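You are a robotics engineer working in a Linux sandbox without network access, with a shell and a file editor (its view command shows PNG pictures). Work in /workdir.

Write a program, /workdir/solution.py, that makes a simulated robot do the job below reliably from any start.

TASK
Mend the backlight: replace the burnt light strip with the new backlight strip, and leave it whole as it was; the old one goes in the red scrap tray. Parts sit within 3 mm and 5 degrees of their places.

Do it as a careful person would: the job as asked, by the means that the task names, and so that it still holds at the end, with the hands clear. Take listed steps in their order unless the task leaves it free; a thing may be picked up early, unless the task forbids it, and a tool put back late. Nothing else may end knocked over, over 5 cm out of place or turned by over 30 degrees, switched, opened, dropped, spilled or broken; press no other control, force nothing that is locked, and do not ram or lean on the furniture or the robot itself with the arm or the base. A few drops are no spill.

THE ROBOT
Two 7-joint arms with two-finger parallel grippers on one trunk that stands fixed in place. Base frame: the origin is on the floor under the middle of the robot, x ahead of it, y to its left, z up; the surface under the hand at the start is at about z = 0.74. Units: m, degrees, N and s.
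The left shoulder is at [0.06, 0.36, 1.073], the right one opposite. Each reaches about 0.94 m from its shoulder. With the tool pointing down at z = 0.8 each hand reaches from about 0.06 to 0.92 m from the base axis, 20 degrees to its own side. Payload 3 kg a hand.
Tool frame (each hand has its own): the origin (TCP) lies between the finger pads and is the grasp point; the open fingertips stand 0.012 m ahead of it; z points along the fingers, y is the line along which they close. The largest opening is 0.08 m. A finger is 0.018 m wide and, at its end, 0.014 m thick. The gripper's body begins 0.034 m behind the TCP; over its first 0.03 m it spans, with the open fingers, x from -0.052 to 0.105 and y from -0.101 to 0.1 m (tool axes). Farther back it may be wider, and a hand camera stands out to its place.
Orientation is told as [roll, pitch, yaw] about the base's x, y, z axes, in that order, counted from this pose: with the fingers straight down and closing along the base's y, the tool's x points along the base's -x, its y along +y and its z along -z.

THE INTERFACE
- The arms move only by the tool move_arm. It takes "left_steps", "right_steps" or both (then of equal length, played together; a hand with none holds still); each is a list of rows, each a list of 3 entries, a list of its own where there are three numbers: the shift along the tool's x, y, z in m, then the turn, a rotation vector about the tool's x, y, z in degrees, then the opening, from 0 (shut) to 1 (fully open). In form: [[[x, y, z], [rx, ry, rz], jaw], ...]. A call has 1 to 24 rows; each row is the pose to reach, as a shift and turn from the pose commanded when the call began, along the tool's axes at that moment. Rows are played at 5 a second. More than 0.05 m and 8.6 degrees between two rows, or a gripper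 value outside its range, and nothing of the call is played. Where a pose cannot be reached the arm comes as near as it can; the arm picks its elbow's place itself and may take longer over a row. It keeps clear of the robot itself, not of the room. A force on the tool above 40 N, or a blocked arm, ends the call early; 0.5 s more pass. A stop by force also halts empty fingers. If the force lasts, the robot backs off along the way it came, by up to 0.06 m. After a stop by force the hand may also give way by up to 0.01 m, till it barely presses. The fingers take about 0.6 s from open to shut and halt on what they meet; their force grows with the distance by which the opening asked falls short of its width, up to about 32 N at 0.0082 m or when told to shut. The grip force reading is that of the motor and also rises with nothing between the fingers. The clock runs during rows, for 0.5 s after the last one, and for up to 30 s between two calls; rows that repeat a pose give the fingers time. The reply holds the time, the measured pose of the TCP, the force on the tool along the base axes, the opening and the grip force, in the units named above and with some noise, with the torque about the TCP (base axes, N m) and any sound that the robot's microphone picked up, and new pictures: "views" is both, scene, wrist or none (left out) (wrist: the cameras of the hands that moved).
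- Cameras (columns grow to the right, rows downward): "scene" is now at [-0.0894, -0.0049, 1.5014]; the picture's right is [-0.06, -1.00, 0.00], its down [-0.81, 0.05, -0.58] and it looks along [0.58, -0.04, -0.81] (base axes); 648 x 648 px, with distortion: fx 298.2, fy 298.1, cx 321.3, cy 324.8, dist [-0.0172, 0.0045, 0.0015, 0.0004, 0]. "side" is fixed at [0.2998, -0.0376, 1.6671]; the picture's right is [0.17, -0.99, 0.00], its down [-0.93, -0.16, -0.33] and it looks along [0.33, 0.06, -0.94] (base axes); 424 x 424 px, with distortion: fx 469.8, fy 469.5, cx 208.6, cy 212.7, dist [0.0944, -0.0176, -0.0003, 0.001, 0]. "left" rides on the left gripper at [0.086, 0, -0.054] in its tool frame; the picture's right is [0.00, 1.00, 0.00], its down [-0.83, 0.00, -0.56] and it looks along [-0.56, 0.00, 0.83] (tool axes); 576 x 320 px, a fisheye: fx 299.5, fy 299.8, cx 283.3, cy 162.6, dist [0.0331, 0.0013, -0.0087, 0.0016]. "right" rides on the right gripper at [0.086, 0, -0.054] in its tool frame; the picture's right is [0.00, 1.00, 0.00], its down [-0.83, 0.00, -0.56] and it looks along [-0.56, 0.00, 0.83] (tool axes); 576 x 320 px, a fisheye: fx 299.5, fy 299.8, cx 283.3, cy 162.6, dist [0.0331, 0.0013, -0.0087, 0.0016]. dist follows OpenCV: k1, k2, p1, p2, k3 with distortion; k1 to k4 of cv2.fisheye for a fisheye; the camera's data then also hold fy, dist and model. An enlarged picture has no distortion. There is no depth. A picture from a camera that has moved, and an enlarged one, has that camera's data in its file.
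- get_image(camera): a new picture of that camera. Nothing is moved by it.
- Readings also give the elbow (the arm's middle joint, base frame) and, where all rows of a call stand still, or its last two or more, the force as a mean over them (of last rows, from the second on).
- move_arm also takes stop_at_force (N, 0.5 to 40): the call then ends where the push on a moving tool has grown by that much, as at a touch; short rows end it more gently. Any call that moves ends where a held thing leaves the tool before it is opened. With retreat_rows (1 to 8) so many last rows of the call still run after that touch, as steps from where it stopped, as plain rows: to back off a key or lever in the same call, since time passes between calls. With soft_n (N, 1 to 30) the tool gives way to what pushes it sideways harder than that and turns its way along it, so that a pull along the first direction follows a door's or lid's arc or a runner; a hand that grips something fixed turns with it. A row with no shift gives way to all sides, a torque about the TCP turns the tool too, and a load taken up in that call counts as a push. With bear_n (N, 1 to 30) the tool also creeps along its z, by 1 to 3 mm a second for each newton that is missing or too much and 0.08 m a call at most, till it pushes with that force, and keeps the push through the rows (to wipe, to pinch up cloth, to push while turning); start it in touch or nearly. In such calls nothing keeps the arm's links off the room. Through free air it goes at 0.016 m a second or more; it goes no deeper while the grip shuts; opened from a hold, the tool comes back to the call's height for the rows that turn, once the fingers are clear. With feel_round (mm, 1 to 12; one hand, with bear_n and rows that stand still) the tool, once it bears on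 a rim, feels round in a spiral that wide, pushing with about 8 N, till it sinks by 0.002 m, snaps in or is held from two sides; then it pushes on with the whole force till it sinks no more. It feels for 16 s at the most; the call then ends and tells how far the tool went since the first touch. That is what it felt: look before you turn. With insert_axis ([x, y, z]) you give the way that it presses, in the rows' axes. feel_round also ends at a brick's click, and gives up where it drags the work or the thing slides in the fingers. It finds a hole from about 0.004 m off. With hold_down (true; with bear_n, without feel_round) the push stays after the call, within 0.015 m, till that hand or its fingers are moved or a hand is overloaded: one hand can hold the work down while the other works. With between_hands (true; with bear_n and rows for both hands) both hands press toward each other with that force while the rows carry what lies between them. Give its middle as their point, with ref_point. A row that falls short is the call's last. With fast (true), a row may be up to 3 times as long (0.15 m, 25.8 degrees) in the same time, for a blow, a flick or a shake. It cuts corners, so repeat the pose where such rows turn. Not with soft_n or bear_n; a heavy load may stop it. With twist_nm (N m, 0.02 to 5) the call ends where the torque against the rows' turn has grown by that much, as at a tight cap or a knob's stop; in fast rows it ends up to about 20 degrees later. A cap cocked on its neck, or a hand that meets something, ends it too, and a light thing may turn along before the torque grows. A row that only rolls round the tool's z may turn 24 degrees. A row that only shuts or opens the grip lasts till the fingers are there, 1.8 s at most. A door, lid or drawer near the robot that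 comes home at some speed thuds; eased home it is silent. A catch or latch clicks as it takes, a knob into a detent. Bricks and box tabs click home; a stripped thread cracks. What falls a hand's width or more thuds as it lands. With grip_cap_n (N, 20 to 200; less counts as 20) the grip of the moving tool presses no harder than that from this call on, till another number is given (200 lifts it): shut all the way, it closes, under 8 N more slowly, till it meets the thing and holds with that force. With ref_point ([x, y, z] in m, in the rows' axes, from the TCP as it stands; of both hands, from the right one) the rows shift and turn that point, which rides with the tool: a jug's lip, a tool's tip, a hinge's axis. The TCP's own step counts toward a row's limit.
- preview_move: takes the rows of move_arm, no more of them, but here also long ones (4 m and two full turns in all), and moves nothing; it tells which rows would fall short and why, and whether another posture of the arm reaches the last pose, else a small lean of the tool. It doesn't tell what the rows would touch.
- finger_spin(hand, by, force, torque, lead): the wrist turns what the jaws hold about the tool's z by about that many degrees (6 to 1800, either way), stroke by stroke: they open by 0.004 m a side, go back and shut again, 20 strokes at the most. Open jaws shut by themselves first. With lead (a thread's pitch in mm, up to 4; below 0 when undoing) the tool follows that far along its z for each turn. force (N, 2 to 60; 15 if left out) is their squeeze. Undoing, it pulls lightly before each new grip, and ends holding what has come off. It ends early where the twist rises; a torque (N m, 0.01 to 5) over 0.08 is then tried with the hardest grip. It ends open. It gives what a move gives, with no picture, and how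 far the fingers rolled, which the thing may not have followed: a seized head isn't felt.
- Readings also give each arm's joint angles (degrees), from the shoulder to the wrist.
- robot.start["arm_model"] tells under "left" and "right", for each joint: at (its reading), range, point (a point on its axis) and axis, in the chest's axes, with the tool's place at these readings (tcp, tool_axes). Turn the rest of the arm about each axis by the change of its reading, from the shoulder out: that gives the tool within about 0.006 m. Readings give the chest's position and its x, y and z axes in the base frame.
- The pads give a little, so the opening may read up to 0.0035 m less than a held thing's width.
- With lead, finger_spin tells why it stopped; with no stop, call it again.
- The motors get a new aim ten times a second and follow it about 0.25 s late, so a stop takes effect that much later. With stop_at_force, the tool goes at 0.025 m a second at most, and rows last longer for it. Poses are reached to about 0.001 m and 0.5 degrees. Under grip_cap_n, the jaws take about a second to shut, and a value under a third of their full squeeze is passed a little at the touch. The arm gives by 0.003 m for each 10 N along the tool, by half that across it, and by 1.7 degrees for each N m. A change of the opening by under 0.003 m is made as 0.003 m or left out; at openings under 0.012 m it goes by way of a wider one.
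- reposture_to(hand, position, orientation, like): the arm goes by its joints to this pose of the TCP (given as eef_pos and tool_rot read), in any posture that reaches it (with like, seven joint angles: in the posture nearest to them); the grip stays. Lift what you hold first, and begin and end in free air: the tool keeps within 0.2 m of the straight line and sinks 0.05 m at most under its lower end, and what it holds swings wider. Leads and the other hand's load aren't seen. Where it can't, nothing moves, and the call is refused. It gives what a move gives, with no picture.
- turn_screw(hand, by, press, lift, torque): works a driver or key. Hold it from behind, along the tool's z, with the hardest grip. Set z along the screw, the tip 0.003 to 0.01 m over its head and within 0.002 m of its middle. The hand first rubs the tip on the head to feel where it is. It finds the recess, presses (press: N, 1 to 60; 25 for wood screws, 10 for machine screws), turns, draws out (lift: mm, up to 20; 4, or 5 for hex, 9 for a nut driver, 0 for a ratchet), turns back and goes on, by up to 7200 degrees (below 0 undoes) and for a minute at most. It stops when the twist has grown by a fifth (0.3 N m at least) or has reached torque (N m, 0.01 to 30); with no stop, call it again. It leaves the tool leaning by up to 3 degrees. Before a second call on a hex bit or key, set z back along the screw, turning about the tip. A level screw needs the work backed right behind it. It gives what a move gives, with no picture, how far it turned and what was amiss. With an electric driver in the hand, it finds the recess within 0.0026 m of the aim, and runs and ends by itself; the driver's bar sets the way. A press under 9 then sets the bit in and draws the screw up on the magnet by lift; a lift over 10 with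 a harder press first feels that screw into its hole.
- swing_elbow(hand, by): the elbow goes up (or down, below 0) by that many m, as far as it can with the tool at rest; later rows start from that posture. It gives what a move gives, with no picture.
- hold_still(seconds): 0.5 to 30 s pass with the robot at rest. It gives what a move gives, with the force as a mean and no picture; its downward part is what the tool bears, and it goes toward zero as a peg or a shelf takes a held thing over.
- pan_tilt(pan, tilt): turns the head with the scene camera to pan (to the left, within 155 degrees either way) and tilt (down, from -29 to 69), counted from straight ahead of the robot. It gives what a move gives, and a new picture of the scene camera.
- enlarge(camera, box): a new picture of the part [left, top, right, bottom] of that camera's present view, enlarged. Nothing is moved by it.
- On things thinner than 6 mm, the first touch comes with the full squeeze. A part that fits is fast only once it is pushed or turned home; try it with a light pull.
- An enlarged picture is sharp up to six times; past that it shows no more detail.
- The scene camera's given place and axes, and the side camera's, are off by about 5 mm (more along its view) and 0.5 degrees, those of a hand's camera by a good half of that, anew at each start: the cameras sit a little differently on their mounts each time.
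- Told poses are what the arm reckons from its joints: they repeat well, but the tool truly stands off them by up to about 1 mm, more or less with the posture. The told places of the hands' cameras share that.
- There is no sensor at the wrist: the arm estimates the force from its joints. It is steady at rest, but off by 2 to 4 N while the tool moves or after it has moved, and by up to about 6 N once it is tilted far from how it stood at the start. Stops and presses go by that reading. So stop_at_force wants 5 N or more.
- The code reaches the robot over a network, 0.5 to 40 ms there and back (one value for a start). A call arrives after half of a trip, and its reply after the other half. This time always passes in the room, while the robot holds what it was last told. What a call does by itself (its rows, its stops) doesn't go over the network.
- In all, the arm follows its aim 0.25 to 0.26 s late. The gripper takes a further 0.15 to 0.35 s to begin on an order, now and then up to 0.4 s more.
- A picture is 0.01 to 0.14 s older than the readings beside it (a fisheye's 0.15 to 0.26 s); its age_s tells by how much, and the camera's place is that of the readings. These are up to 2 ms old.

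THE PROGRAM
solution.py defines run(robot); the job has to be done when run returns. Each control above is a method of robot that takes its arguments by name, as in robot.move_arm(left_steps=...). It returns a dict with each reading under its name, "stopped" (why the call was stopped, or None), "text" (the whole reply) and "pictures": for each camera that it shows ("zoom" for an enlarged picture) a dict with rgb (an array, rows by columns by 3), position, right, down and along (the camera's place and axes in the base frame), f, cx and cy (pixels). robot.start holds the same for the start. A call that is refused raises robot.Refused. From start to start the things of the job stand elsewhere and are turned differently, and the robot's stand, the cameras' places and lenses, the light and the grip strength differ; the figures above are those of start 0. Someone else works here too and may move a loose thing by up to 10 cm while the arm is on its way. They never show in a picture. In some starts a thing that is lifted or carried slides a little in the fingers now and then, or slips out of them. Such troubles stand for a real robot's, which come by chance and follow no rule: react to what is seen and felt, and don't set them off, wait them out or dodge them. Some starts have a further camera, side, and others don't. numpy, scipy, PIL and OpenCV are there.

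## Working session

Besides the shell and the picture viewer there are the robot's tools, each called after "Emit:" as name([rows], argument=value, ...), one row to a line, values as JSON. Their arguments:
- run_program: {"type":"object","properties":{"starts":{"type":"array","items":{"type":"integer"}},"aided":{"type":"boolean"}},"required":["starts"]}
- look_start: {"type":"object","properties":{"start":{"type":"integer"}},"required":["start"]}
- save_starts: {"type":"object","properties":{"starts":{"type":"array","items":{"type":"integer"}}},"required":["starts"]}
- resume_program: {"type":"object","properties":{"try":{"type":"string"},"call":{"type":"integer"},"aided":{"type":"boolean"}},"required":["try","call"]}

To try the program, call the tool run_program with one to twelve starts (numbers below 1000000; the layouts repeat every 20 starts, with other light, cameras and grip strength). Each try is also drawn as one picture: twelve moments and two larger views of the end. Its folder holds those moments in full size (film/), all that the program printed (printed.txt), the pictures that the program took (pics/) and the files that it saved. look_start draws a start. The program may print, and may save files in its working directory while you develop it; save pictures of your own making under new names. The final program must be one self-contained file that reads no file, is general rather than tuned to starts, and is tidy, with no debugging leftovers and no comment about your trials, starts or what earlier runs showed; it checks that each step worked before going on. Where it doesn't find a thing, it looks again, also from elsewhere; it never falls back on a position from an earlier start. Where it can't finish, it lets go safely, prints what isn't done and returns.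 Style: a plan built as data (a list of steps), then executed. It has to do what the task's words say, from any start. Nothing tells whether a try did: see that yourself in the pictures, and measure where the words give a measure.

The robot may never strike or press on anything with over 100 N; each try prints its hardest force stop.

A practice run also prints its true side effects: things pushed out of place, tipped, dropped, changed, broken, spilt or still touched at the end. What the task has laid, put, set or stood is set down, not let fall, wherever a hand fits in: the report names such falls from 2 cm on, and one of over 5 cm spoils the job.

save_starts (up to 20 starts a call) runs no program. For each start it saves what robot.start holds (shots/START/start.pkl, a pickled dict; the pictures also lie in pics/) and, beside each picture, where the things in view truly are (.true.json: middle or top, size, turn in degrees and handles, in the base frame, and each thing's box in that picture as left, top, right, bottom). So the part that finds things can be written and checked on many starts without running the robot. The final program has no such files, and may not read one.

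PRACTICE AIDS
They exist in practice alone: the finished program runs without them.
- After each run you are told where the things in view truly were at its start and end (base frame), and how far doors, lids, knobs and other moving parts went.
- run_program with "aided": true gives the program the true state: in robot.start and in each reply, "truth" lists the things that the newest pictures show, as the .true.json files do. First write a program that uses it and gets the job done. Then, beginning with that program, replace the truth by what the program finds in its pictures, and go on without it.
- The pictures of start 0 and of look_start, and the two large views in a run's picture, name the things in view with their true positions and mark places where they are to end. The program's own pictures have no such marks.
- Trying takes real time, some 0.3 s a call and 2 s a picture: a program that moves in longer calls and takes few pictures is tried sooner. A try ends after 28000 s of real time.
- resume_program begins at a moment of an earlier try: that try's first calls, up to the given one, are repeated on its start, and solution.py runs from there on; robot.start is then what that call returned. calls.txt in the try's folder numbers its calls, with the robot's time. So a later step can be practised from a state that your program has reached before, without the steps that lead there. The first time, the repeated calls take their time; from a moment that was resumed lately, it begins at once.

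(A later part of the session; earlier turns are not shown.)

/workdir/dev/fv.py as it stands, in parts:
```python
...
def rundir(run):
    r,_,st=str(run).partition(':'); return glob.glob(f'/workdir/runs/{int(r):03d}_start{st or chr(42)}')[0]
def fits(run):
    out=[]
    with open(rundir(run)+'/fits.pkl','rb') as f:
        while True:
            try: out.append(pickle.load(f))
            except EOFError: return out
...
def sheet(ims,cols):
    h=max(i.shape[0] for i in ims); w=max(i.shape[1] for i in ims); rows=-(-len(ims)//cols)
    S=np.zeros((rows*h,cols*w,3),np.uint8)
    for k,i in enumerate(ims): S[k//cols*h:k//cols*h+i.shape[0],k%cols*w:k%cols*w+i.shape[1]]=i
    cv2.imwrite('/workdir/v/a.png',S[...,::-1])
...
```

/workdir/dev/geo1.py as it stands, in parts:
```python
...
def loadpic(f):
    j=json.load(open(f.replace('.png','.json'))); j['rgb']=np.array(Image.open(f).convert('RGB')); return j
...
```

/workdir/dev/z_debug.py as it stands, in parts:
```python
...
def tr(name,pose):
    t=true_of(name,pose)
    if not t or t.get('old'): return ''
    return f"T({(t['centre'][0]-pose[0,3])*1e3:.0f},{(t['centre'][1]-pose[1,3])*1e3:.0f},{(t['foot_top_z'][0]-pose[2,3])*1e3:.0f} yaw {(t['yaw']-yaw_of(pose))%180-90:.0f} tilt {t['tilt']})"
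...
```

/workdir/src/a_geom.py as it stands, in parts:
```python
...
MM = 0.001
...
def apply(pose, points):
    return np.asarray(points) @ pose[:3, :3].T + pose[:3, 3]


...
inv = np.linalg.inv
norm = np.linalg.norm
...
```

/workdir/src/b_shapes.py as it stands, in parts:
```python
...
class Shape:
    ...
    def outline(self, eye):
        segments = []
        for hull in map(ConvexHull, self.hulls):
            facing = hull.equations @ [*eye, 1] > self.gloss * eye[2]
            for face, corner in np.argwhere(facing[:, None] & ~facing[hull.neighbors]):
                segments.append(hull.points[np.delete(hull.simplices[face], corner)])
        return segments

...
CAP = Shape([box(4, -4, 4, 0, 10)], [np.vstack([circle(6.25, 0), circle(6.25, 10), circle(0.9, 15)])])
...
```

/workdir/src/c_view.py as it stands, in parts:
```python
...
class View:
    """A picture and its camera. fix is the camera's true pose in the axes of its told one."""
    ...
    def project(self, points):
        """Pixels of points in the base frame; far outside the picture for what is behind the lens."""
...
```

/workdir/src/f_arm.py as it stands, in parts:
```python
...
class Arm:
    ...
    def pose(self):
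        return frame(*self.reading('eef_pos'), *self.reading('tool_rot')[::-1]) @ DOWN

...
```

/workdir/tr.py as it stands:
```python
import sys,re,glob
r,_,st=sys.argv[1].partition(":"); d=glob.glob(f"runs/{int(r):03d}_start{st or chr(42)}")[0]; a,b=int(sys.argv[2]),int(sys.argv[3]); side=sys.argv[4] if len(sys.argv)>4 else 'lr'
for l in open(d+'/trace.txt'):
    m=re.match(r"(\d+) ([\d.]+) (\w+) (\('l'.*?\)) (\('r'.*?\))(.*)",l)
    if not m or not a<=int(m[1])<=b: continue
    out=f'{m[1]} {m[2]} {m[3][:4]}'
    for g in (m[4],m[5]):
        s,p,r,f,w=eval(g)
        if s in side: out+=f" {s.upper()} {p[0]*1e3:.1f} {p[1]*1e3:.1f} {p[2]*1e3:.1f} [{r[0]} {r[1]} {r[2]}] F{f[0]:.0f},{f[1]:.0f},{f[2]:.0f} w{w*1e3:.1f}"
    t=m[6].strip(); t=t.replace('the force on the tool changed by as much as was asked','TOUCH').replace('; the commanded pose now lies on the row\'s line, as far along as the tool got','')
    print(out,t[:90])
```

```bash
cd /workdir && sed -n '9,40p' runs/023_start1/log.txt | cut -c1-150; python tr.py 23:1 56 71 r; grep -A14 "put_in left rim" runs/023_start3/log.txt | cut -c1-150;  grep -A10 "put_in left rim" runs/023_start9/log.txt | cut -c1-150; grep -A9 "put_in near rim" runs/023_start12/log.txt | cut -c1-150; python tr.py 23:12 490 496 r
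```

```text
== set_aside right rim bar #39 t=68.7
  pan r #42 f10 [-0.0 0.1 -0.1 | 0.03 0.02 -0.00] s=0.92/196 T(-0,-0,1 yaw 0 tilt 0)
  #65 t=100.1 heard: pop
  PULL right rim bar max 12 last [(10, 12, 0.8), (12, 16, 1.2)] n 6
  #70 t=106.5 stopped in row 2 (right hand): the held thing left the tool; the commanded pose is now the measured one
  TROUBLE stopped in row 2 (right hand): the held thing left the tool; the commanded pose is now the measured one #70
  part #76 f11 [0.7 -0.0 0.0 | 0.00 0.00 -0.06] s=0.07/27 T(1,-0,33 yaw -90 tilt 0) w=28.0
  SEARCH right rim bar [0.597, -0.242, 0.787] -90.0 0 [0.781, 0.793] [ 0.596 -0.241  0.748]
  part #81 f12 [0.0 0.0 0.0 | 0.00 0.00 -0.00] s=0.00/58 T(0,0,0 yaw 0 tilt 0) w=28.0
  SEARCH right rim bar [0.597, -0.242, 0.787] -90.0 0 [0.781, 0.793] [ 0.597 -0.242  0.781]
  part #85 f13 [0.0 0.0 0.0 | 0.00 0.00 -0.00] s=0.00/58 T(0,0,0 yaw 0 tilt 0) w=28.0
  SEARCH right rim bar [0.597, -0.242, 0.787] -90.0 0 [0.781, 0.793] [ 0.597 -0.242  0.781]
  part #89 f14 [0.0 0.0 0.0 | 0.00 0.00 0.00] s=0.00/58 T(0,0,0 yaw 0 tilt 0) w=28.0
  SEARCH right rim bar [0.597, -0.242, 0.787] -90.0 0 [0.781, 0.793] [ 0.597 -0.242  0.781]
  TROUBLE the right rim bar is not to be seen #90
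  part #94 f15 [0.0 0.0 0.0 | 0.00 0.00 0.00] s=0.00/58 T(0,0,0 yaw 0 tilt 0) w=28.0
  SEARCH right rim bar [0.597, -0.242, 0.787] -90.0 0 [0.781, 0.793] [ 0.597 -0.242  0.781]
  part #98 f16 [0.0 0.0 0.0 | 0.00 0.00 -0.00] s=0.00/58 T(0,0,0 yaw 0 tilt 0) w=28.0
  SEARCH right rim bar [0.597, -0.242, 0.787] -90.0 0 [0.781, 0.793] [ 0.597 -0.242  0.781]
  part #102 f17 [0.0 0.0 0.0 | 0.00 0.00 0.00] s=0.00/58 T(0,0,0 yaw 0 tilt 0) w=28.0
  SEARCH right rim bar [0.597, -0.242, 0.787] -90.0 0 [0.781, 0.793] [ 0.597 -0.242  0.781]
  part #106 f18 [0.0 0.0 0.0 | 0.00 0.00 -0.00] s=0.00/58 T(0,0,0 yaw 0 tilt 0) w=28.0
  SEARCH right rim bar [0.597, -0.242, 0.787] -90.0 0 [0.781, 0.793] [ 0.597 -0.242  0.781]
  TROUBLE the right rim bar is not to be seen #107
END
56 90.1 move R 541.8 -241.3 793.0 [0.0 0.1 0.0] F0,-0,-3 w11.8 
57 91.2 move R 541.8 -241.4 793.0 [0.0 0.3 0.0] F3,1,-8 w11.8 
58 92.3 move R 541.6 -241.5 793.0 [0.0 0.3 -0.1] F2,-0,-9 w11.8 
59 93.4 move R 541.5 -241.4 793.8 [-0.1 0.2 -0.1] F2,0,-10 w11.8 
60 94.5 move R 541.4 -241.5 794.7 [-0.1 0.1 -0.1] F2,2,-11 w11.8 
61 95.6 move R 541.3 -241.6 794.7 [-0.1 0.0 -0.1] F2,2,-11 w11.8 
62 96.7 move R 541.3 -241.6 794.5 [0.0 0.0 -0.1] F2,2,-12 w11.8 
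63 97.8 move R 541.3 -241.7 794.2 [0.0 0.0 -0.1] F3,1,-11 w11.8 
64 99.0 move R 541.3 -241.7 794.8 [-0.1 0.0 -0.1] F3,2,-11 w11.8 
65 100.1 move R 541.5 -241.5 799.3 [0.0 0.0 -0.1] F1,-2,1 w11.8 heard: pop
66 101.2 move R 541.8 -241.3 798.6 [0.0 0.0 -0.1] F3,-3,0 w11.8 
67 101.9 move R 541.8 -241.3 798.7 [0.0 0.0 -0.1] F2,-1,0 w11.8 
68 104.2 move R 541.8 -241.3 798.7 [0.0 0.0 -0.1] F1,-3,0 w11.8 
69 105.3 repo R 541.7 -241.3 798.7 [0.0 0.0 -0.1] F0,-2,1 w11.8 
70 106.5 move R 541.2 -241.2 818.3 [0.0 0.0 0.0] F1,-1,0 w0.0 stopped in row 2 (right hand): the held thing left the tool; the commanded pose is now the
71 107.2 move R 541.6 -241.3 832.3 [0.0 0.0 0.0] F2,-1,0 w0.0 
== put_in left rim bar #610 t=708.7
  pan l #616 f92 [-0.5 -4.0 0.3 | -0.01 0.00 -0.43] s=0.92/170 T(1,4,1 yaw 0 tilt 0)
  part #620 f93 [0.0 -2.6 0.3 | 0.01 -0.00 0.00] s=0.74/58 T(-0,1,0 yaw -90 tilt 0) w=28.1
  held #626 f94 [-0.1 0.5 0.5 | 0.46 -0.00 -0.04] s=0.96/26 T(0,0,-1 yaw -90 tilt 0) w=11.6
  held #629 f95 [-0.1 1.1 -0.6 | 0.38 -0.00 -0.18] s=0.96/26 T(0,1,-2 yaw 90 tilt 1) w=11.6
  pan l #629 f96 [0.0 -0.1 0.1 | -0.01 -0.00 0.16] s=1.00/54 T(1,4,0 yaw 0 tilt 0)
  above [-0.0 -0.1 11.6 | -0.07 0.09 -0.14] F=1
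  touch [-0.1 0.4 10.6 | 0.13 -0.01 -0.24] F=1
  held #635 f97 [0.1 0.3 -0.1 | 0.50 0.00 -0.03] s=1.00/26 T(1,1,-1 yaw -90 tilt 0) w=11.6
  held #638 f98 [0.1 0.1 -0.1 | 0.15 0.00 0.06] s=0.81/26 T(1,1,-2 yaw -90 tilt 1) w=11.6
  pan l #638 f99 [0.1 0.3 -0.0 | -0.01 -0.00 0.02] s=1.00/52 T(1,4,1 yaw 0 tilt 0)
  above [-0.5 0.4 10.9 | 0.17 0.10 -0.23] F=2
  touch [-0.7 0.0 10.2 | 0.27 0.10 -0.23] F=3
  held #644 f100 [-0.0 -0.1 -0.5 | 0.13 0.00 -0.03] s=1.00/26 T(0,-0,-2 yaw -90 tilt 0) w=11.6
  held #647 f101 [-0.1 0.3 -0.4 | 0.32 -0.00 0.03] s=1.00/26 T(0,1,-2 yaw -90 tilt 1) w=11.6
== put_in left rim bar #535 t=641.4
  pan l #541 f71 [1.7 -2.6 -0.4 | -0.00 -0.01 -0.01] s=0.91/173 T(-2,3,1 yaw 0 tilt 0)
  part #545 f72 [0.2 -1.5 0.1 | 0.03 0.00 0.12] s=0.67/58 T(-2,0,-0 yaw -90 tilt 0) w=27.9
  held #551 f73 [1.1 0.7 0.1 | 0.97 0.04 0.09] s=0.94/33 T(-1,-0,-0 yaw -90 tilt 0) w=11.6
  held #554 f74 [-0.7 -0.9 0.0 | 0.31 -0.02 -0.06] s=0.89/28 T(-1,-1,-1 yaw -90 tilt 1) w=11.6
  pan l #554 f75 [0.9 -0.2 0.4 | -0.01 -0.00 0.50] s=1.00/55 T(-3,3,0 yaw -0 tilt 0)
  above [-0.8 0.2 10.8 | -0.12 0.01 -0.04] F=-0
  touch [-0.7 0.4 9.8 | 0.18 0.01 -0.04] F=-0
  held #560 f76 [0.1 0.2 -0.1 | 0.22 0.00 -0.05] s=0.90/29 T(-1,-1,-0 yaw -90 tilt 1) w=11.6
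  held #563 f77 [0.0 0.2 -0.2 | 0.15 0.00 -0.10] s=0.86/29 T(-1,-1,-1 yaw -90 tilt 1) w=11.6
  pan l #563 f78 [-1.1 -0.1 0.1 | -0.00 -0.00 -0.25] s=1.00/55 T(-2,3,0 yaw 0 tilt 0)
== put_in near rim bar #485 t=587.0
  pan r #489 f60 [0.0 0.3 -0.4 | 0.02 0.02 -0.03] s=0.98/125 T(1,0,0 yaw -0 tilt 0)
  part #493 f61 [-0.3 0.0 -0.2 | 0.00 0.00 -0.25] s=0.81/70 T(1,0,1 yaw 0 tilt 0) w=27.7
  TROUBLE something is in the way of gripping the near rim bar #495
  pan r #502 f62 [0.2 -0.2 0.1 | 0.02 0.02 0.07] s=0.98/125 T(1,0,0 yaw 1 tilt 0)
  part #506 f63 [0.2 0.0 -0.2 | 0.00 0.00 0.04] s=0.83/72 T(1,0,1 yaw 0 tilt 0) w=27.7
  TROUBLE something is in the way of gripping the near rim bar #508
  pan r #515 f64 [0.6 -0.2 -0.2 | 0.02 0.02 0.15] s=1.00/124 T(1,0,0 yaw 1 tilt 0)
  part #519 f65 [-0.2 0.0 -0.1 | 0.00 0.00 0.00] s=0.86/70 T(1,0,1 yaw 0 tilt 0) w=27.7
  held #525 f66 [-0.9 0.0 1.6 | -0.90 -0.03 -0.12] s=0.89/28 T(1,0,-1 yaw 0 tilt 0) w=11.5
490 592.6 move R 410.6 -299.1 832.3 [0.1 0.0 89.9] F2,1,-1 w27.7 
491 593.3 move R 410.9 -299.0 810.9 [0.1 0.0 89.9] F0,0,0 w27.7 
492 594.4 hold R 410.9 -299.2 810.8 [0.1 0.0 89.9] F1,-0,-0 w27.7 
493 594.4 get_ R 410.9 -299.2 810.8 [0.1 0.0 89.9] F1,-0,-0 w27.7 taken
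494 595.3 move R 410.6 -279.2 782.7 [0.1 0.1 89.9] F1,-0,2 w27.7 
495 597.0 move R 410.0 -278.5 766.4 [-0.2 0.0 89.9] F0,2,-2 w27.7 stopped in row 5 (right hand): TOUCH
496 597.9 move R 410.1 -278.5 766.4 [-0.2 -0.1 89.9] F0,2,-2 w27.7 
```

```bash
cd /workdir && python tr.py 23:7 48 78 | cut -c1-140 | awk 'NR%2==0'; python tr.py 23:7 158 170 | cut -c1-190;  python tr.py 23:3 140 153 | cut -c1-160
```

```text
49 83.3 move L 492.1 -79.1 795.4 [3.1 -3.2 -89.9] F-1,-1,-1 w0.0 R 491.6 -240.3 792.7 [0.1 0.2 -0.1] F-1,-1,-0 w11.5 
51 86.4 move L 491.8 -79.2 789.8 [3.1 -3.2 -89.9] F0,-1,2 w0.0 R 491.6 -240.3 792.8 [0.1 0.1 -0.1] F-0,-1,-0 w11.5 
53 88.6 move L 491.8 -79.2 789.6 [3.1 -3.1 -89.9] F-1,0,7 w0.0 R 491.7 -240.3 792.8 [0.1 0.1 -0.1] F0,-2,-0 w11.5 
55 91.0 move L 491.8 -79.2 789.5 [3.1 -3.1 -89.8] F-2,1,10 w0.0 R 491.7 -240.4 792.8 [0.1 0.2 0.0] F1,-1,0 w11.5 
57 93.9 move L 491.7 -79.3 790.3 [3.1 -3.1 -89.9] F-2,1,11 w0.0 R 491.6 -240.8 794.8 [-0.1 0.3 0.0] F-1,1,-10 w11.5 
59 96.1 move L 491.7 -79.6 790.1 [3.1 -3.2 -89.9] F-2,0,16 w0.0 R 491.5 -241.1 794.5 [0.1 0.2 -0.1] F-2,-0,-11 w11.5 
61 98.3 move L 491.8 -79.7 789.9 [3.1 -3.1 -89.9] F-2,0,17 w0.0 R 491.5 -241.1 794.2 [0.1 0.1 -0.1] F-1,-1,-11 w11.5 
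63 100.6 move L 492.1 -79.8 790.0 [3.2 -3.1 -89.9] F-3,3,22 w0.0 R 491.3 -240.9 794.8 [0.0 0.1 -0.1] F1,-1,-15 w11.5 
65 102.8 move L 492.1 -80.0 789.7 [3.2 -3.1 -89.9] F-4,3,25 w0.0 R 491.4 -241.0 794.3 [0.0 0.1 -0.1] F1,-2,-16 w11.5 
67 105.0 move L 492.1 -80.0 789.9 [3.2 -3.0 -89.9] F-5,4,28 w0.0 R 491.4 -241.2 794.9 [0.0 0.1 -0.1] F3,-1,-18 w11.5 
69 107.2 move L 492.2 -80.2 789.6 [3.2 -3.0 -89.9] F-5,5,32 w0.0 R 491.4 -241.4 794.2 [0.0 0.1 -0.1] F2,-1,-20 w11.5 
71 109.6 move L 492.1 -80.2 789.0 [3.3 -3.0 -89.9] F-4,4,29 w0.0 R 491.3 -240.3 802.3 [0.1 0.1 -0.1] F-1,-1,2 w11.5 heard: pop
73 111.6 move L 491.2 -79.4 832.6 [3.1 -3.3 -89.8] F1,0,0 w0.0 R 491.5 -240.6 802.0 [0.1 0.2 -0.1] F-0,-1,1 w11.5 
75 114.9 repo L 526.9 230.4 918.0 [0.1 0.1 -90.2] F0,1,-0 w0.0 R 491.4 -240.6 801.9 [0.1 0.2 -0.1] F-4,-2,-1 w11.5 
77 117.7 hold L 526.9 230.2 917.8 [0.1 0.1 -90.2] F0,1,-0 w0.0 R 492.3 -241.1 818.4 [0.1 0.1 -0.1] F-1,-2,-1 w11.5 
158 224.4 repo L 527.2 230.4 917.7 [0.2 0.1 -90.1] F-2,-1,-1 w0.0 R 455.8 -151.8 797.9 [-0.1 0.1 89.8] F-1,0,0 w11.5 
159 225.5 move L 527.3 230.4 917.7 [0.1 0.1 -90.0] F-2,-1,-1 w0.0 R 455.5 -152.0 818.7 [0.0 0.1 89.8] F-0,-2,0 w11.5 
160 226.6 hold L 527.2 230.5 917.7 [0.2 0.1 -90.1] F-2,-1,-1 w0.0 R 455.5 -151.7 818.7 [-0.1 0.1 89.8] F-0,-2,0 w11.5 
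161 226.6 get_ L 527.2 230.5 917.7 [0.2 0.1 -90.1] F-2,-1,-1 w0.0 R 455.5 -151.7 818.7 [-0.1 0.1 89.8] F-0,-2,0 w11.5 taken
162 228.8 move L 527.3 230.3 917.6 [0.1 0.1 -90.1] F0,-0,-0 w0.0 R 412.2 -291.1 818.4 [-0.2 -0.5 89.9] F-2,-0,-0 w11.5 
163 229.9 hold L 527.2 230.5 917.7 [0.2 0.1 -90.0] F0,-0,-0 w0.0 R 411.9 -291.0 818.6 [-0.2 -0.5 89.9] F-2,-1,-0 w11.5 
164 229.9 get_ L 527.2 230.5 917.7 [0.2 0.1 -90.0] F0,-0,-0 w0.0 R 411.9 -291.0 818.6 [-0.2 -0.5 89.9] F-2,-1,-0 w11.5 taken
165 231.2 move L 527.2 230.6 917.7 [0.2 0.1 -90.1] F0,-0,-0 w0.0 R 412.2 -290.7 771.3 [-0.2 0.0 89.9] F-1,-1,2 w11.5 
166 233.7 move L 527.2 230.5 917.7 [0.2 0.1 -90.0] F1,0,0 w0.0 R 411.4 -292.1 760.9 [-0.2 0.1 89.9] F-0,-1,-0 w11.6 stopped in row 10 (right hand): the force on the tool passed its limit at 
167 234.3 move L 527.2 230.4 917.7 [0.2 0.1 -90.1] F1,0,0 w0.0 R 411.6 -292.1 760.6 [-0.1 0.0 89.9] F-2,1,1 w21.6 stopped in row 1 (right hand): the force on the tool passed its limit at 40 
168 235.2 move L 527.2 230.5 917.7 [0.2 0.1 -90.0] F1,0,0 w0.0 R 411.6 -292.0 760.6 [-0.1 0.0 89.9] F-2,1,1 w27.6 
169 236.5 move L 527.3 230.3 917.7 [0.1 0.1 -90.0] F0,-1,-0 w0.0 R 411.3 -292.0 832.2 [-0.1 0.0 89.9] F-1,2,-0 w27.6 
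170 237.2 move L 527.2 230.4 917.7 [0.2 0.1 -90.1] F0,-1,-0 w0.0 R 411.4 -291.8 832.1 [-0.1 0.0 89.9] F-1,2,0 w27.6 
140 195.1 move L 608.6 -24.3 790.5 [5.5 -3.8 -90.2] F0,0,12 w0.0 R 557.6 -153.7 794.0 [0.0 0.4 90.0] F2,0,-12 w11.6 
141 196.2 move L 608.7 -24.4 790.3 [5.4 -3.7 -90.2] F-2,2,15 w0.0 R 557.6 -153.8 793.8 [0.0 0.3 90.0] F2,-0,-13 w11.6 
142 197.3 move L 608.7 -24.3 790.7 [5.4 -3.7 -90.2] F-2,2,16 w0.0 R 557.7 -153.5 794.7 [0.0 0.6 90.0] F2,-3,-14 w11.6 
143 198.4 move L 608.7 -24.3 790.5 [5.6 -3.7 -90.2] F-1,2,19 w0.0 R 557.6 -153.5 794.5 [0.0 0.5 90.0] F2,-3,-15 w11.6 
144 199.5 move L 608.7 -24.3 790.4 [5.6 -3.7 -90.2] F-2,2,21 w0.0 R 557.6 -153.5 794.3 [0.0 0.4 90.0] F2,-3,-16 w11.6 
145 200.6 move L 608.7 -24.3 790.4 [5.6 -3.7 -90.2] F-2,3,21 w0.0 R 557.6 -153.5 794.3 [0.0 0.4 90.0] F2,-3,-16 w11.6 
146 201.7 move L 608.7 -24.4 790.3 [5.6 -3.6 -90.2] F-2,3,23 w0.0 R 557.6 -153.6 794.1 [0.0 0.3 90.0] F2,-3,-16 w11.6 
147 202.8 move L 608.7 -24.4 790.2 [5.6 -3.6 -90.2] F-3,4,25 w0.0 R 557.5 -153.7 794.1 [0.0 0.3 90.0] F4,-1,-18 w11.6 
148 203.9 move L 608.7 -24.5 790.1 [5.6 -3.6 -90.2] F-4,4,27 w0.0 R 557.5 -153.8 793.9 [0.0 0.2 90.0] F4,-1,-18 w11.6 
149 205.1 move L 608.8 -24.3 789.9 [5.6 -3.6 -90.2] F-4,5,29 w0.0 R 557.5 -153.9 793.6 [0.0 0.2 90.0] F4,-1,-19 w11.6 
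150 206.1 move L 610.4 -24.3 791.1 [5.7 -3.5 -90.2] F4,-0,4 w9.6 R 557.7 -153.3 795.8 [-0.1 -0.1 90.1] F1,0,1 w11.6 heard: pop | stopped in row 3 (left hand): t
151 207.2 move L 609.0 -24.1 809.3 [5.7 -3.6 -90.2] F1,0,-0 w0.0 R 557.9 -153.5 795.5 [0.0 -0.1 90.0] F1,-1,1 w11.6 
152 207.9 move L 609.2 -24.1 830.9 [5.7 -3.6 -90.2] F1,0,0 w0.0 R 557.9 -153.6 795.4 [0.0 -0.1 90.0] F0,-1,1 w11.6 
153 209.8 move L 626.0 230.5 916.8 [0.1 -0.2 -90.1] F-1,-0,0 w0.0 R 557.9 -153.6 795.3 [0.0 0.0 90.0] F1,-0,1 w11.6 
```

```bash
cd /workdir
python dev/fv.py 23:3 scale=1.3 cols=2 92 94+96 13 93; grep -A42 "put_in left supp" runs/023_start7/log.txt | grep -v "pan l" | cut -c1-120
```

```text
== put_in left support pin #433 t=525.1
  part #443 f55 [-0.4 2.6 -0.0 | 0.00 0.00 -0.00] s=0.70/20 T(1,0,0 yaw 1 tilt 0) w=29.6
  held #449 f56 [-0.1 -1.8 0.0 | -0.01 -0.00 0.00] s=0.38/13 T(0,2,1 yaw 1 tilt 0) w=12.0
  held #452 f57 [-0.1 -1.3 0.0 | 0.04 -0.01 0.00] s=0.71/14 T(1,2,2 yaw 1 tilt 0) w=12.0
  above [0.2 -0.1 9.5 | -0.06 -0.11 0.28] F=-0
  touch [0.6 0.0 4.2 | -0.06 -0.11 0.28] F=0
  held #463 f59 [-0.2 -1.7 0.0 | 0.15 -0.01 -0.00] s=0.71/14 T(1,3,1 yaw 1 tilt 0) w=12.0
  held #466 f60 [0.0 -0.3 -0.0 | 0.08 0.01 0.00] s=0.79/14 T(1,4,2 yaw 2 tilt 0) w=12.0
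  above [0.7 -0.0 9.1 | 0.28 -0.21 -0.21] F=0
  touch [0.1 0.2 3.8 | 0.18 -0.11 -0.21] F=-0
  held #477 f62 [0.1 -0.1 0.0 | 0.09 0.02 0.00] s=0.86/14 T(1,4,2 yaw 2 tilt 0) w=12.0
  held #480 f63 [-0.1 0.5 -0.0 | 0.08 -0.01 0.00] s=0.86/14 T(1,4,1 yaw 2 tilt 1) w=12.0
  above [0.2 0.3 8.9 | 0.04 0.11 0.13] F=1
  touch [0.2 0.2 4.0 | 0.04 0.11 0.23] F=1
  held #491 f65 [0.1 0.1 -0.0 | 0.07 0.01 0.00] s=0.79/14 T(0,3,1 yaw 2 tilt 1) w=12.0
  held #494 f66 [-0.1 -0.1 0.0 | 0.10 0.01 -0.00] s=0.79/14 T(1,3,1 yaw 2 tilt 1) w=12.0
  above [-0.2 -0.1 9.0 | -0.28 0.12 0.13] F=2
  touch [0.0 0.0 4.0 | -0.28 0.12 0.13] F=1
  held #505 f68 [-0.0 -0.5 0.0 | 0.12 0.01 0.00] s=0.79/14 T(1,4,2 yaw 2 tilt 1) w=12.0
  held #508 f69 [-0.1 0.1 -0.0 | 0.10 0.00 0.00] s=0.64/14 T(1,4,2 yaw 1 tilt 1) w=12.0
  above [-0.3 0.2 8.7 | 0.04 -0.06 -0.07] F=0
  touch [0.2 -0.1 3.7 | 0.04 0.04 0.02] F=0
  held #519 f71 [-0.0 0.4 -0.0 | 0.09 0.00 0.00] s=0.71/14 T(1,4,2 yaw 2 tilt 1) w=12.0
  held #522 f72 [-0.1 0.2 0.0 | 0.10 -0.00 -0.00] s=0.71/14 T(0,4,1 yaw 2 tilt 1) w=12.0
  above [-0.2 -0.1 8.8 | 0.23 -0.06 -0.04] F=1
  touch [0.1 -0.2 3.6 | 0.23 0.04 0.05] F=2
  held #533 f74 [0.0 -0.9 0.0 | 0.13 0.01 0.00] s=0.79/14 T(0,4,1 yaw 2 tilt 2) w=12.0
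  held #536 f75 [0.0 0.3 0.0 | 0.08 0.01 0.00] s=0.79/14 T(0,4,1 yaw 2 tilt 2) w=12.0
  above [-0.1 -0.5 9.1 | -0.05 -0.05 -0.05] F=1
  touch [0.2 0.3 3.8 | -0.05 -0.05 0.05] F=1
  held #546 f77 [0.1 0.2 -0.0 | 0.07 0.02 0.00] s=0.64/14 T(1,4,1 yaw 2 tilt 2) w=12.0
  held #549 f78 [0.0 0.4 -0.0 | 0.07 0.01 0.00] s=0.71/14 T(1,4,1 yaw 2 tilt 2) w=12.0
  above [-0.5 -0.1 9.1 | 0.08 -0.02 -0.04] F=0
  touch [0.0 -0.4 1.7 | 0.08 -0.02 0.06] F=1
```

View /workdir/v/a.png

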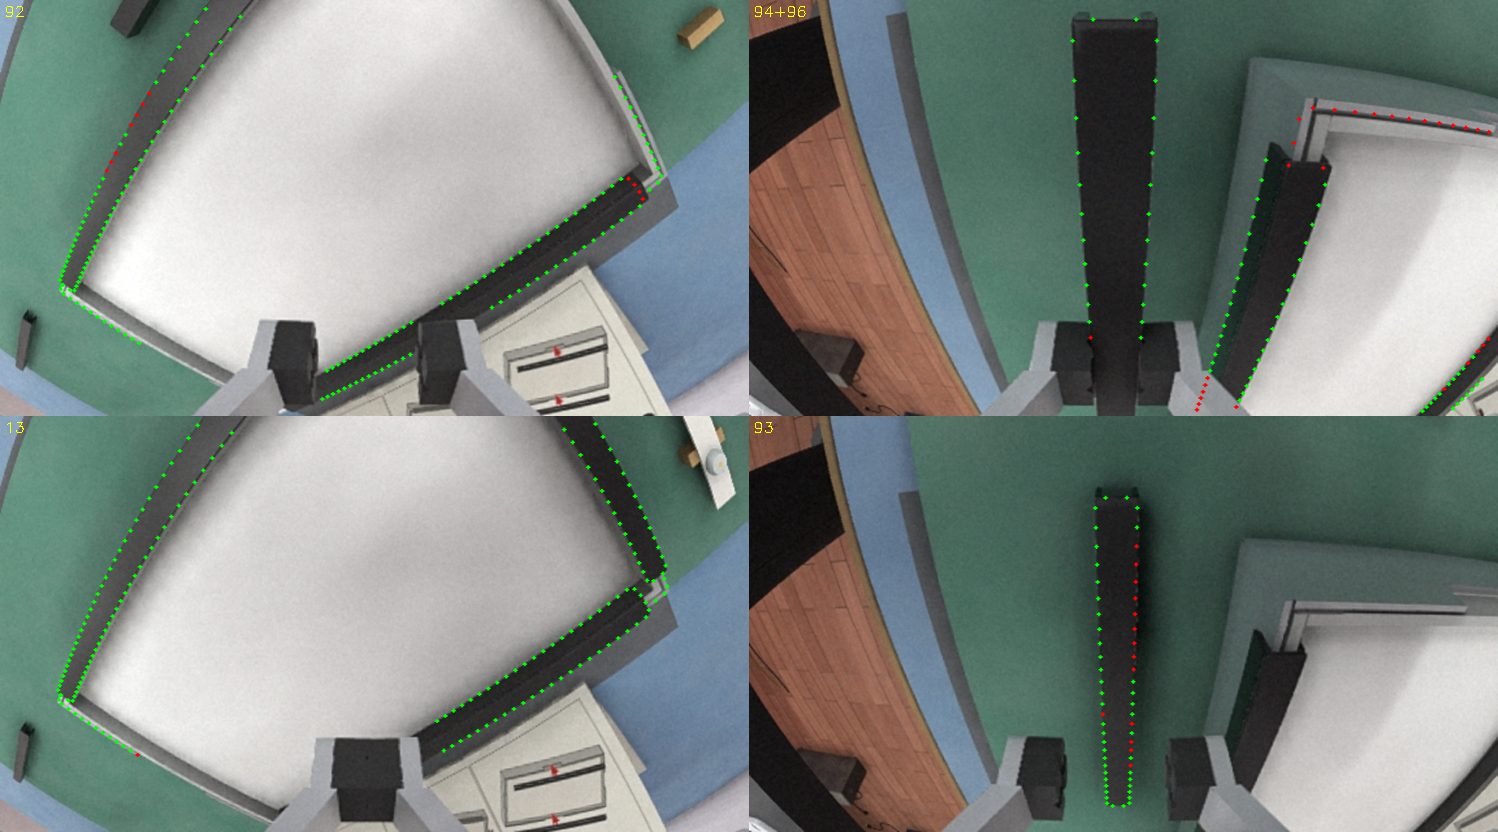

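```bash
cd /workdir && ls runs/023_start7/pics | grep zoom | grep png | tr '\n' ' '; python - <<'E'
import sys; sys.path.insert(0,'/workdir/dev')
from fv import *
from geo1 import loadpic
import os
ims=[]
for st in (7,14):
    d=rundir(f'23:{st}'); F=fits(f'23:{st}')
    zs=sorted(glob.glob(d+'/pics/*zoom*.png'))
    for z in [zs[i] for i in (0,10,11)]:
        n=int(os.path.basename(z)[:3]); f=[f for f in F if f['n']<n and len(f['group'])==1][-1]
        p=loadpic(z); v=View(p,inv(f['told'])@f['pose']); print(z,p['rgb'].shape,p['f'],f['n'])
        im=np.clip(255*(v.rgb/255)**.6,0,255).astype(np.uint8).copy()
        for a,b in CAP.outline(apply(inv(f['result']),v.eye)):
            q=v.project(apply(f['result'],[a,b])); cv2.line(im,tuple(np.rint(q[0]).astype(int)),tuple(np.rint(q[1]).astype(int)),(255,0,0))
        ims.append(cv2.resize(im,None,fx=500/im.shape[0],fy=500/im.shape[0]))
sheet(ims,3)
E
```

```text
317_zoom.png 318_zoom.png 322_zoom.png 323_zoom.png 362_zoom.png 363_zoom.png 368_zoom.png 369_zoom.png 437_zoom.png 438_zoom.png 442_zoom.png 443_zoom.png 451_zoom.png 452_zoom.png 456_zoom.png 457_zoom.png /workdir/runs/023_start7/pics/317_zoom.png (576, 576, 3) 1884.8 284
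/workdir/runs/023_start7/pics/442_zoom.png (576, 576, 3) 1884.8 423
/workdir/runs/023_start7/pics/443_zoom.png (576, 576, 3) 1696.4 423
/workdir/runs/023_start14/pics/307_zoom.png (576, 576, 3) 1884.8 275
/workdir/runs/023_start14/pics/433_zoom.png (576, 576, 3) 1884.8 419
/workdir/runs/023_start14/pics/434_zoom.png (576, 576, 3) 1696.4 419
```

View /workdir/v/a.png

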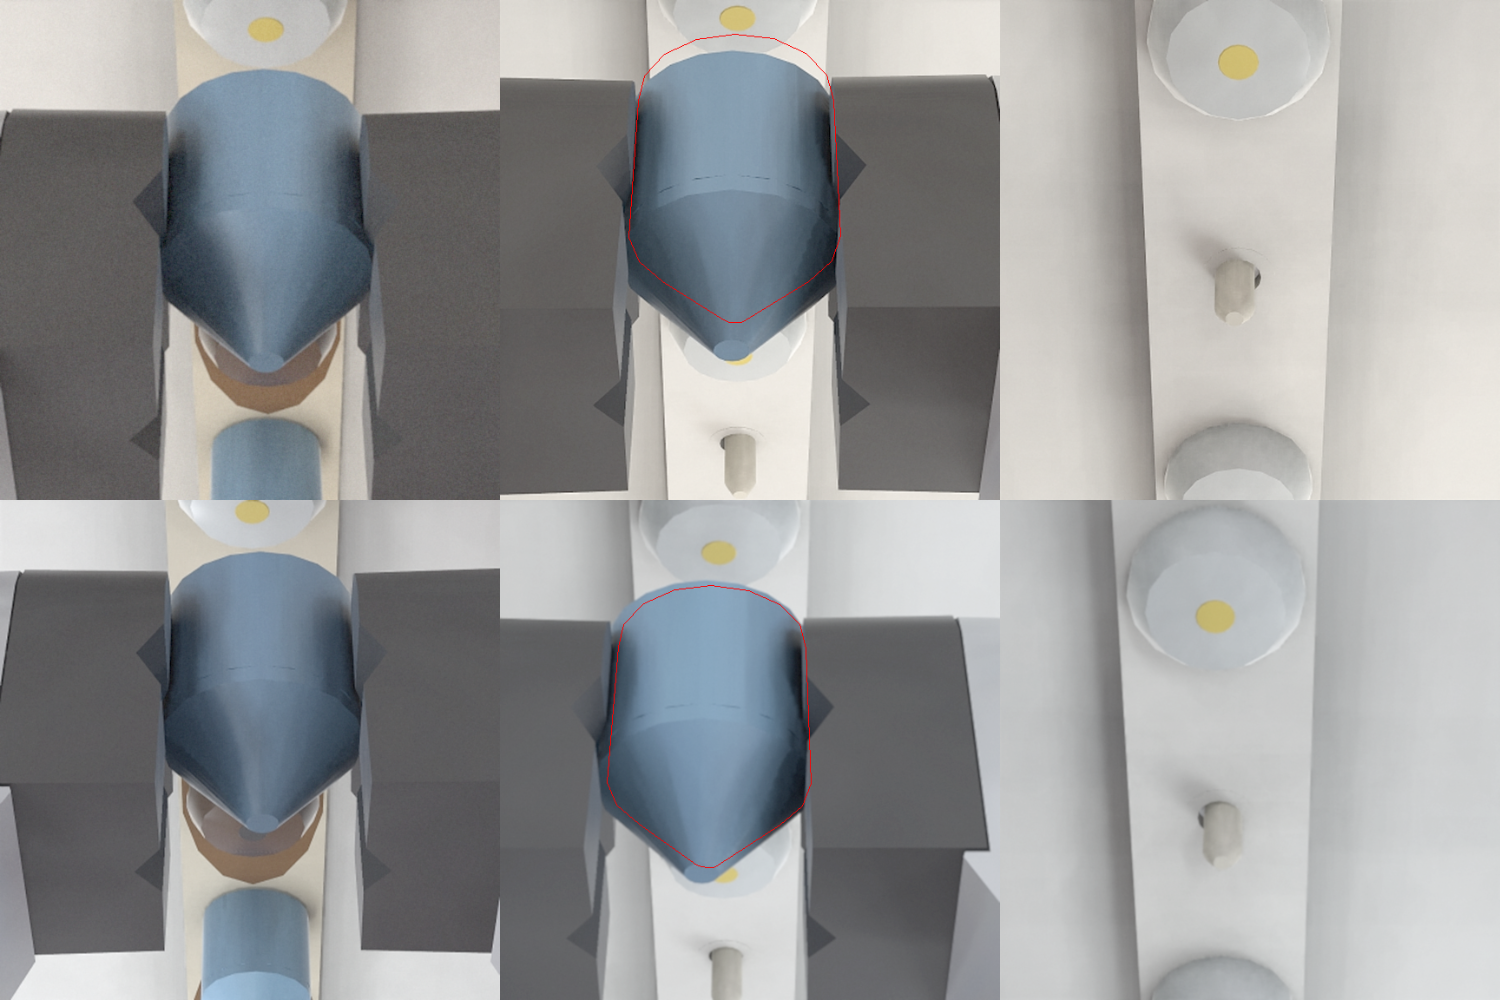

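```bash
cd /workdir && python - <<'E'
import sys; sys.path.insert(0,'/workdir/dev')
from fv import *
from geo1 import loadpic
F=fits('23:7')
seen=set()
for f in F:
    for t in f['truth']:
        if 'pin' in t['name']: seen.add((tuple(t['size']),tuple(t['foot_top_z']),t['centre'][2]))
print([s for s in seen if s[1][0]<.76])
# hand picks in the 500 px rendering: foot front, shoulder front, tip centre, left/right extremes of shoulder
picks=[('23:7','317',dict(foot=(267,69),sh=(267,207),tip=(268,362),l=(160,255),r=(373,250))),('23:7','442',dict(foot=(233,51),sh=(232,190),tip=(231,350),l=(124,240),r=(340,240))),
('23:14','307',dict(foot=(261,51),sh=(262,180),tip=(263,323),l=(162,225),r=(362,222))),('23:14','433',dict(foot=(209,81),sh=(204,219),tip=(200,372),l=(96,262),r=(310,265)))]
for run,n,P in picks:
    p=loadpic(rundir(run)+f'/pics/{n}_zoom.png'); v=View(p)
    ray=lambda q: v.pose[:3,:3]@np.r_[((np.array(q)+.5)*576/500-.5-v.centre)/v.focal,1]
    u=lambda d:d/norm(d)
    for r in (6.4*MM,):
        # axis from the two tangent planes
        a,b=ray(P['l'])[:2],ray(P['r'])[:2]; half=np.arccos(u(a)@u(b))/2; D=r/np.sin(half)
        z=lambda q,d: ray(q)[2]/norm(ray(q)[:2])*d
        z0,z1,z2=z(P['foot'],D-r),z(P['sh'],D-r),z(P['tip'],D)
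        print(run,n,'D',round(D*1e3,1),'z0',round(z0*1e3,1),'h1',round((z1-z0)*1e3,2),'h2',round((z2-z0)*1e3,2))
E
```

```text
[((0.013, 0.013, 0.016), (0.748, 0.764), 0.756), ((0.013, 0.013, 0.016), (0.759, 0.776), 0.767), ((0.013, 0.013, 0.016), (0.748, 0.763), 0.756), ((0.013, 0.013, 0.016), (0.759, 0.775), 0.767), ((0.013, 0.013, 0.016), (0.759, 0.774), 0.767)]
23:7 317 D 86.9 z0 -68.5 h1 10.02 h2 15.61
23:7 442 D 84.9 z0 -68.7 h1 10.12 h2 15.89
23:14 307 D 91.0 z0 -73.5 h1 10.12 h2 15.59
23:14 433 D 86.8 z0 -68.1 h1 9.94 h2 15.34
```

```bash
cd /workdir && python dev/fv.py 23:7 'box=(230,170,340,320)' scale=3.3 cols=4 gain=1.4 55 56 57 59 43 44 45 47; sed -n '/put_in right supp/,/put_in left/p' runs/023_start7/log.txt | cut -c1-110
```

```text
== put_in right support pin #378 t=476.8
  pan r #384 f43 [0.6 0.2 0.4 | -0.00 -0.00 0.46] s=1.00/98 
  part #388 f44 [0.2 1.7 0.2 | -0.00 -0.00 0.00] s=0.75/20 T(1,-2,-0 yaw 0 tilt 0) w=28.0
  held #394 f45 [0.1 0.4 0.0 | -0.00 0.02 -0.00] s=0.58/12 T(-1,-2,0 yaw 0 tilt 0) w=12.0
  held #399 f46 [-0.2 0.1 0.0 | -0.14 -0.00 0.00] s=0.57/14 T(-0,-2,1 yaw 0 tilt 0) w=12.0
  pan r #401 f47 [-0.5 -0.1 -0.4 | 0.01 0.00 0.02] s=0.93/76 
  above [-0.3 -0.2 8.8 | -0.14 0.01 -0.00] F=2
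  touch [0.1 0.6 4.9 | -0.14 0.01 0.10] F=0
  held #407 f48 [-0.3 1.3 0.0 | -0.12 -0.02 0.00] s=0.79/14 T(1,-3,0 yaw 0 tilt 1) w=12.0
  held #412 f49 [0.0 -0.3 0.0 | -0.08 0.01 0.00] s=0.79/14 T(1,-3,1 yaw 0 tilt 2) w=12.0
  pan r #414 f50 [-0.3 -0.9 0.1 | 0.00 0.00 -0.02] s=0.91/76 
  above [0.5 0.5 9.7 | 0.15 0.00 0.12] F=1
  touch [0.2 -0.0 4.9 | 0.15 0.10 0.12] F=2
  held #420 f51 [-0.2 -0.2 0.0 | -0.10 -0.01 0.00] s=0.71/14 T(1,-2,0 yaw 0 tilt 2) w=12.0
  held #423 f52 [-0.0 -0.0 0.0 | -0.11 0.00 0.00] s=0.93/14 T(1,-2,0 yaw 0 tilt 2) w=12.0
  pan r #423 f53 [-0.0 0.1 -0.2 | 0.01 0.00 0.05] s=0.92/76 
  above [-0.3 -0.1 9.3 | -0.05 0.10 0.07] F=1
  touch [0.1 -0.0 2.5 | -0.05 0.10 0.07] F=1
  #430 t=522.2 heard: snap
  home [0.1 -0.0 -0.7 | -0.05 -0.00 0.07] F=6
  let go z=10.6
== put_in left support pin #433 t=525.1
```

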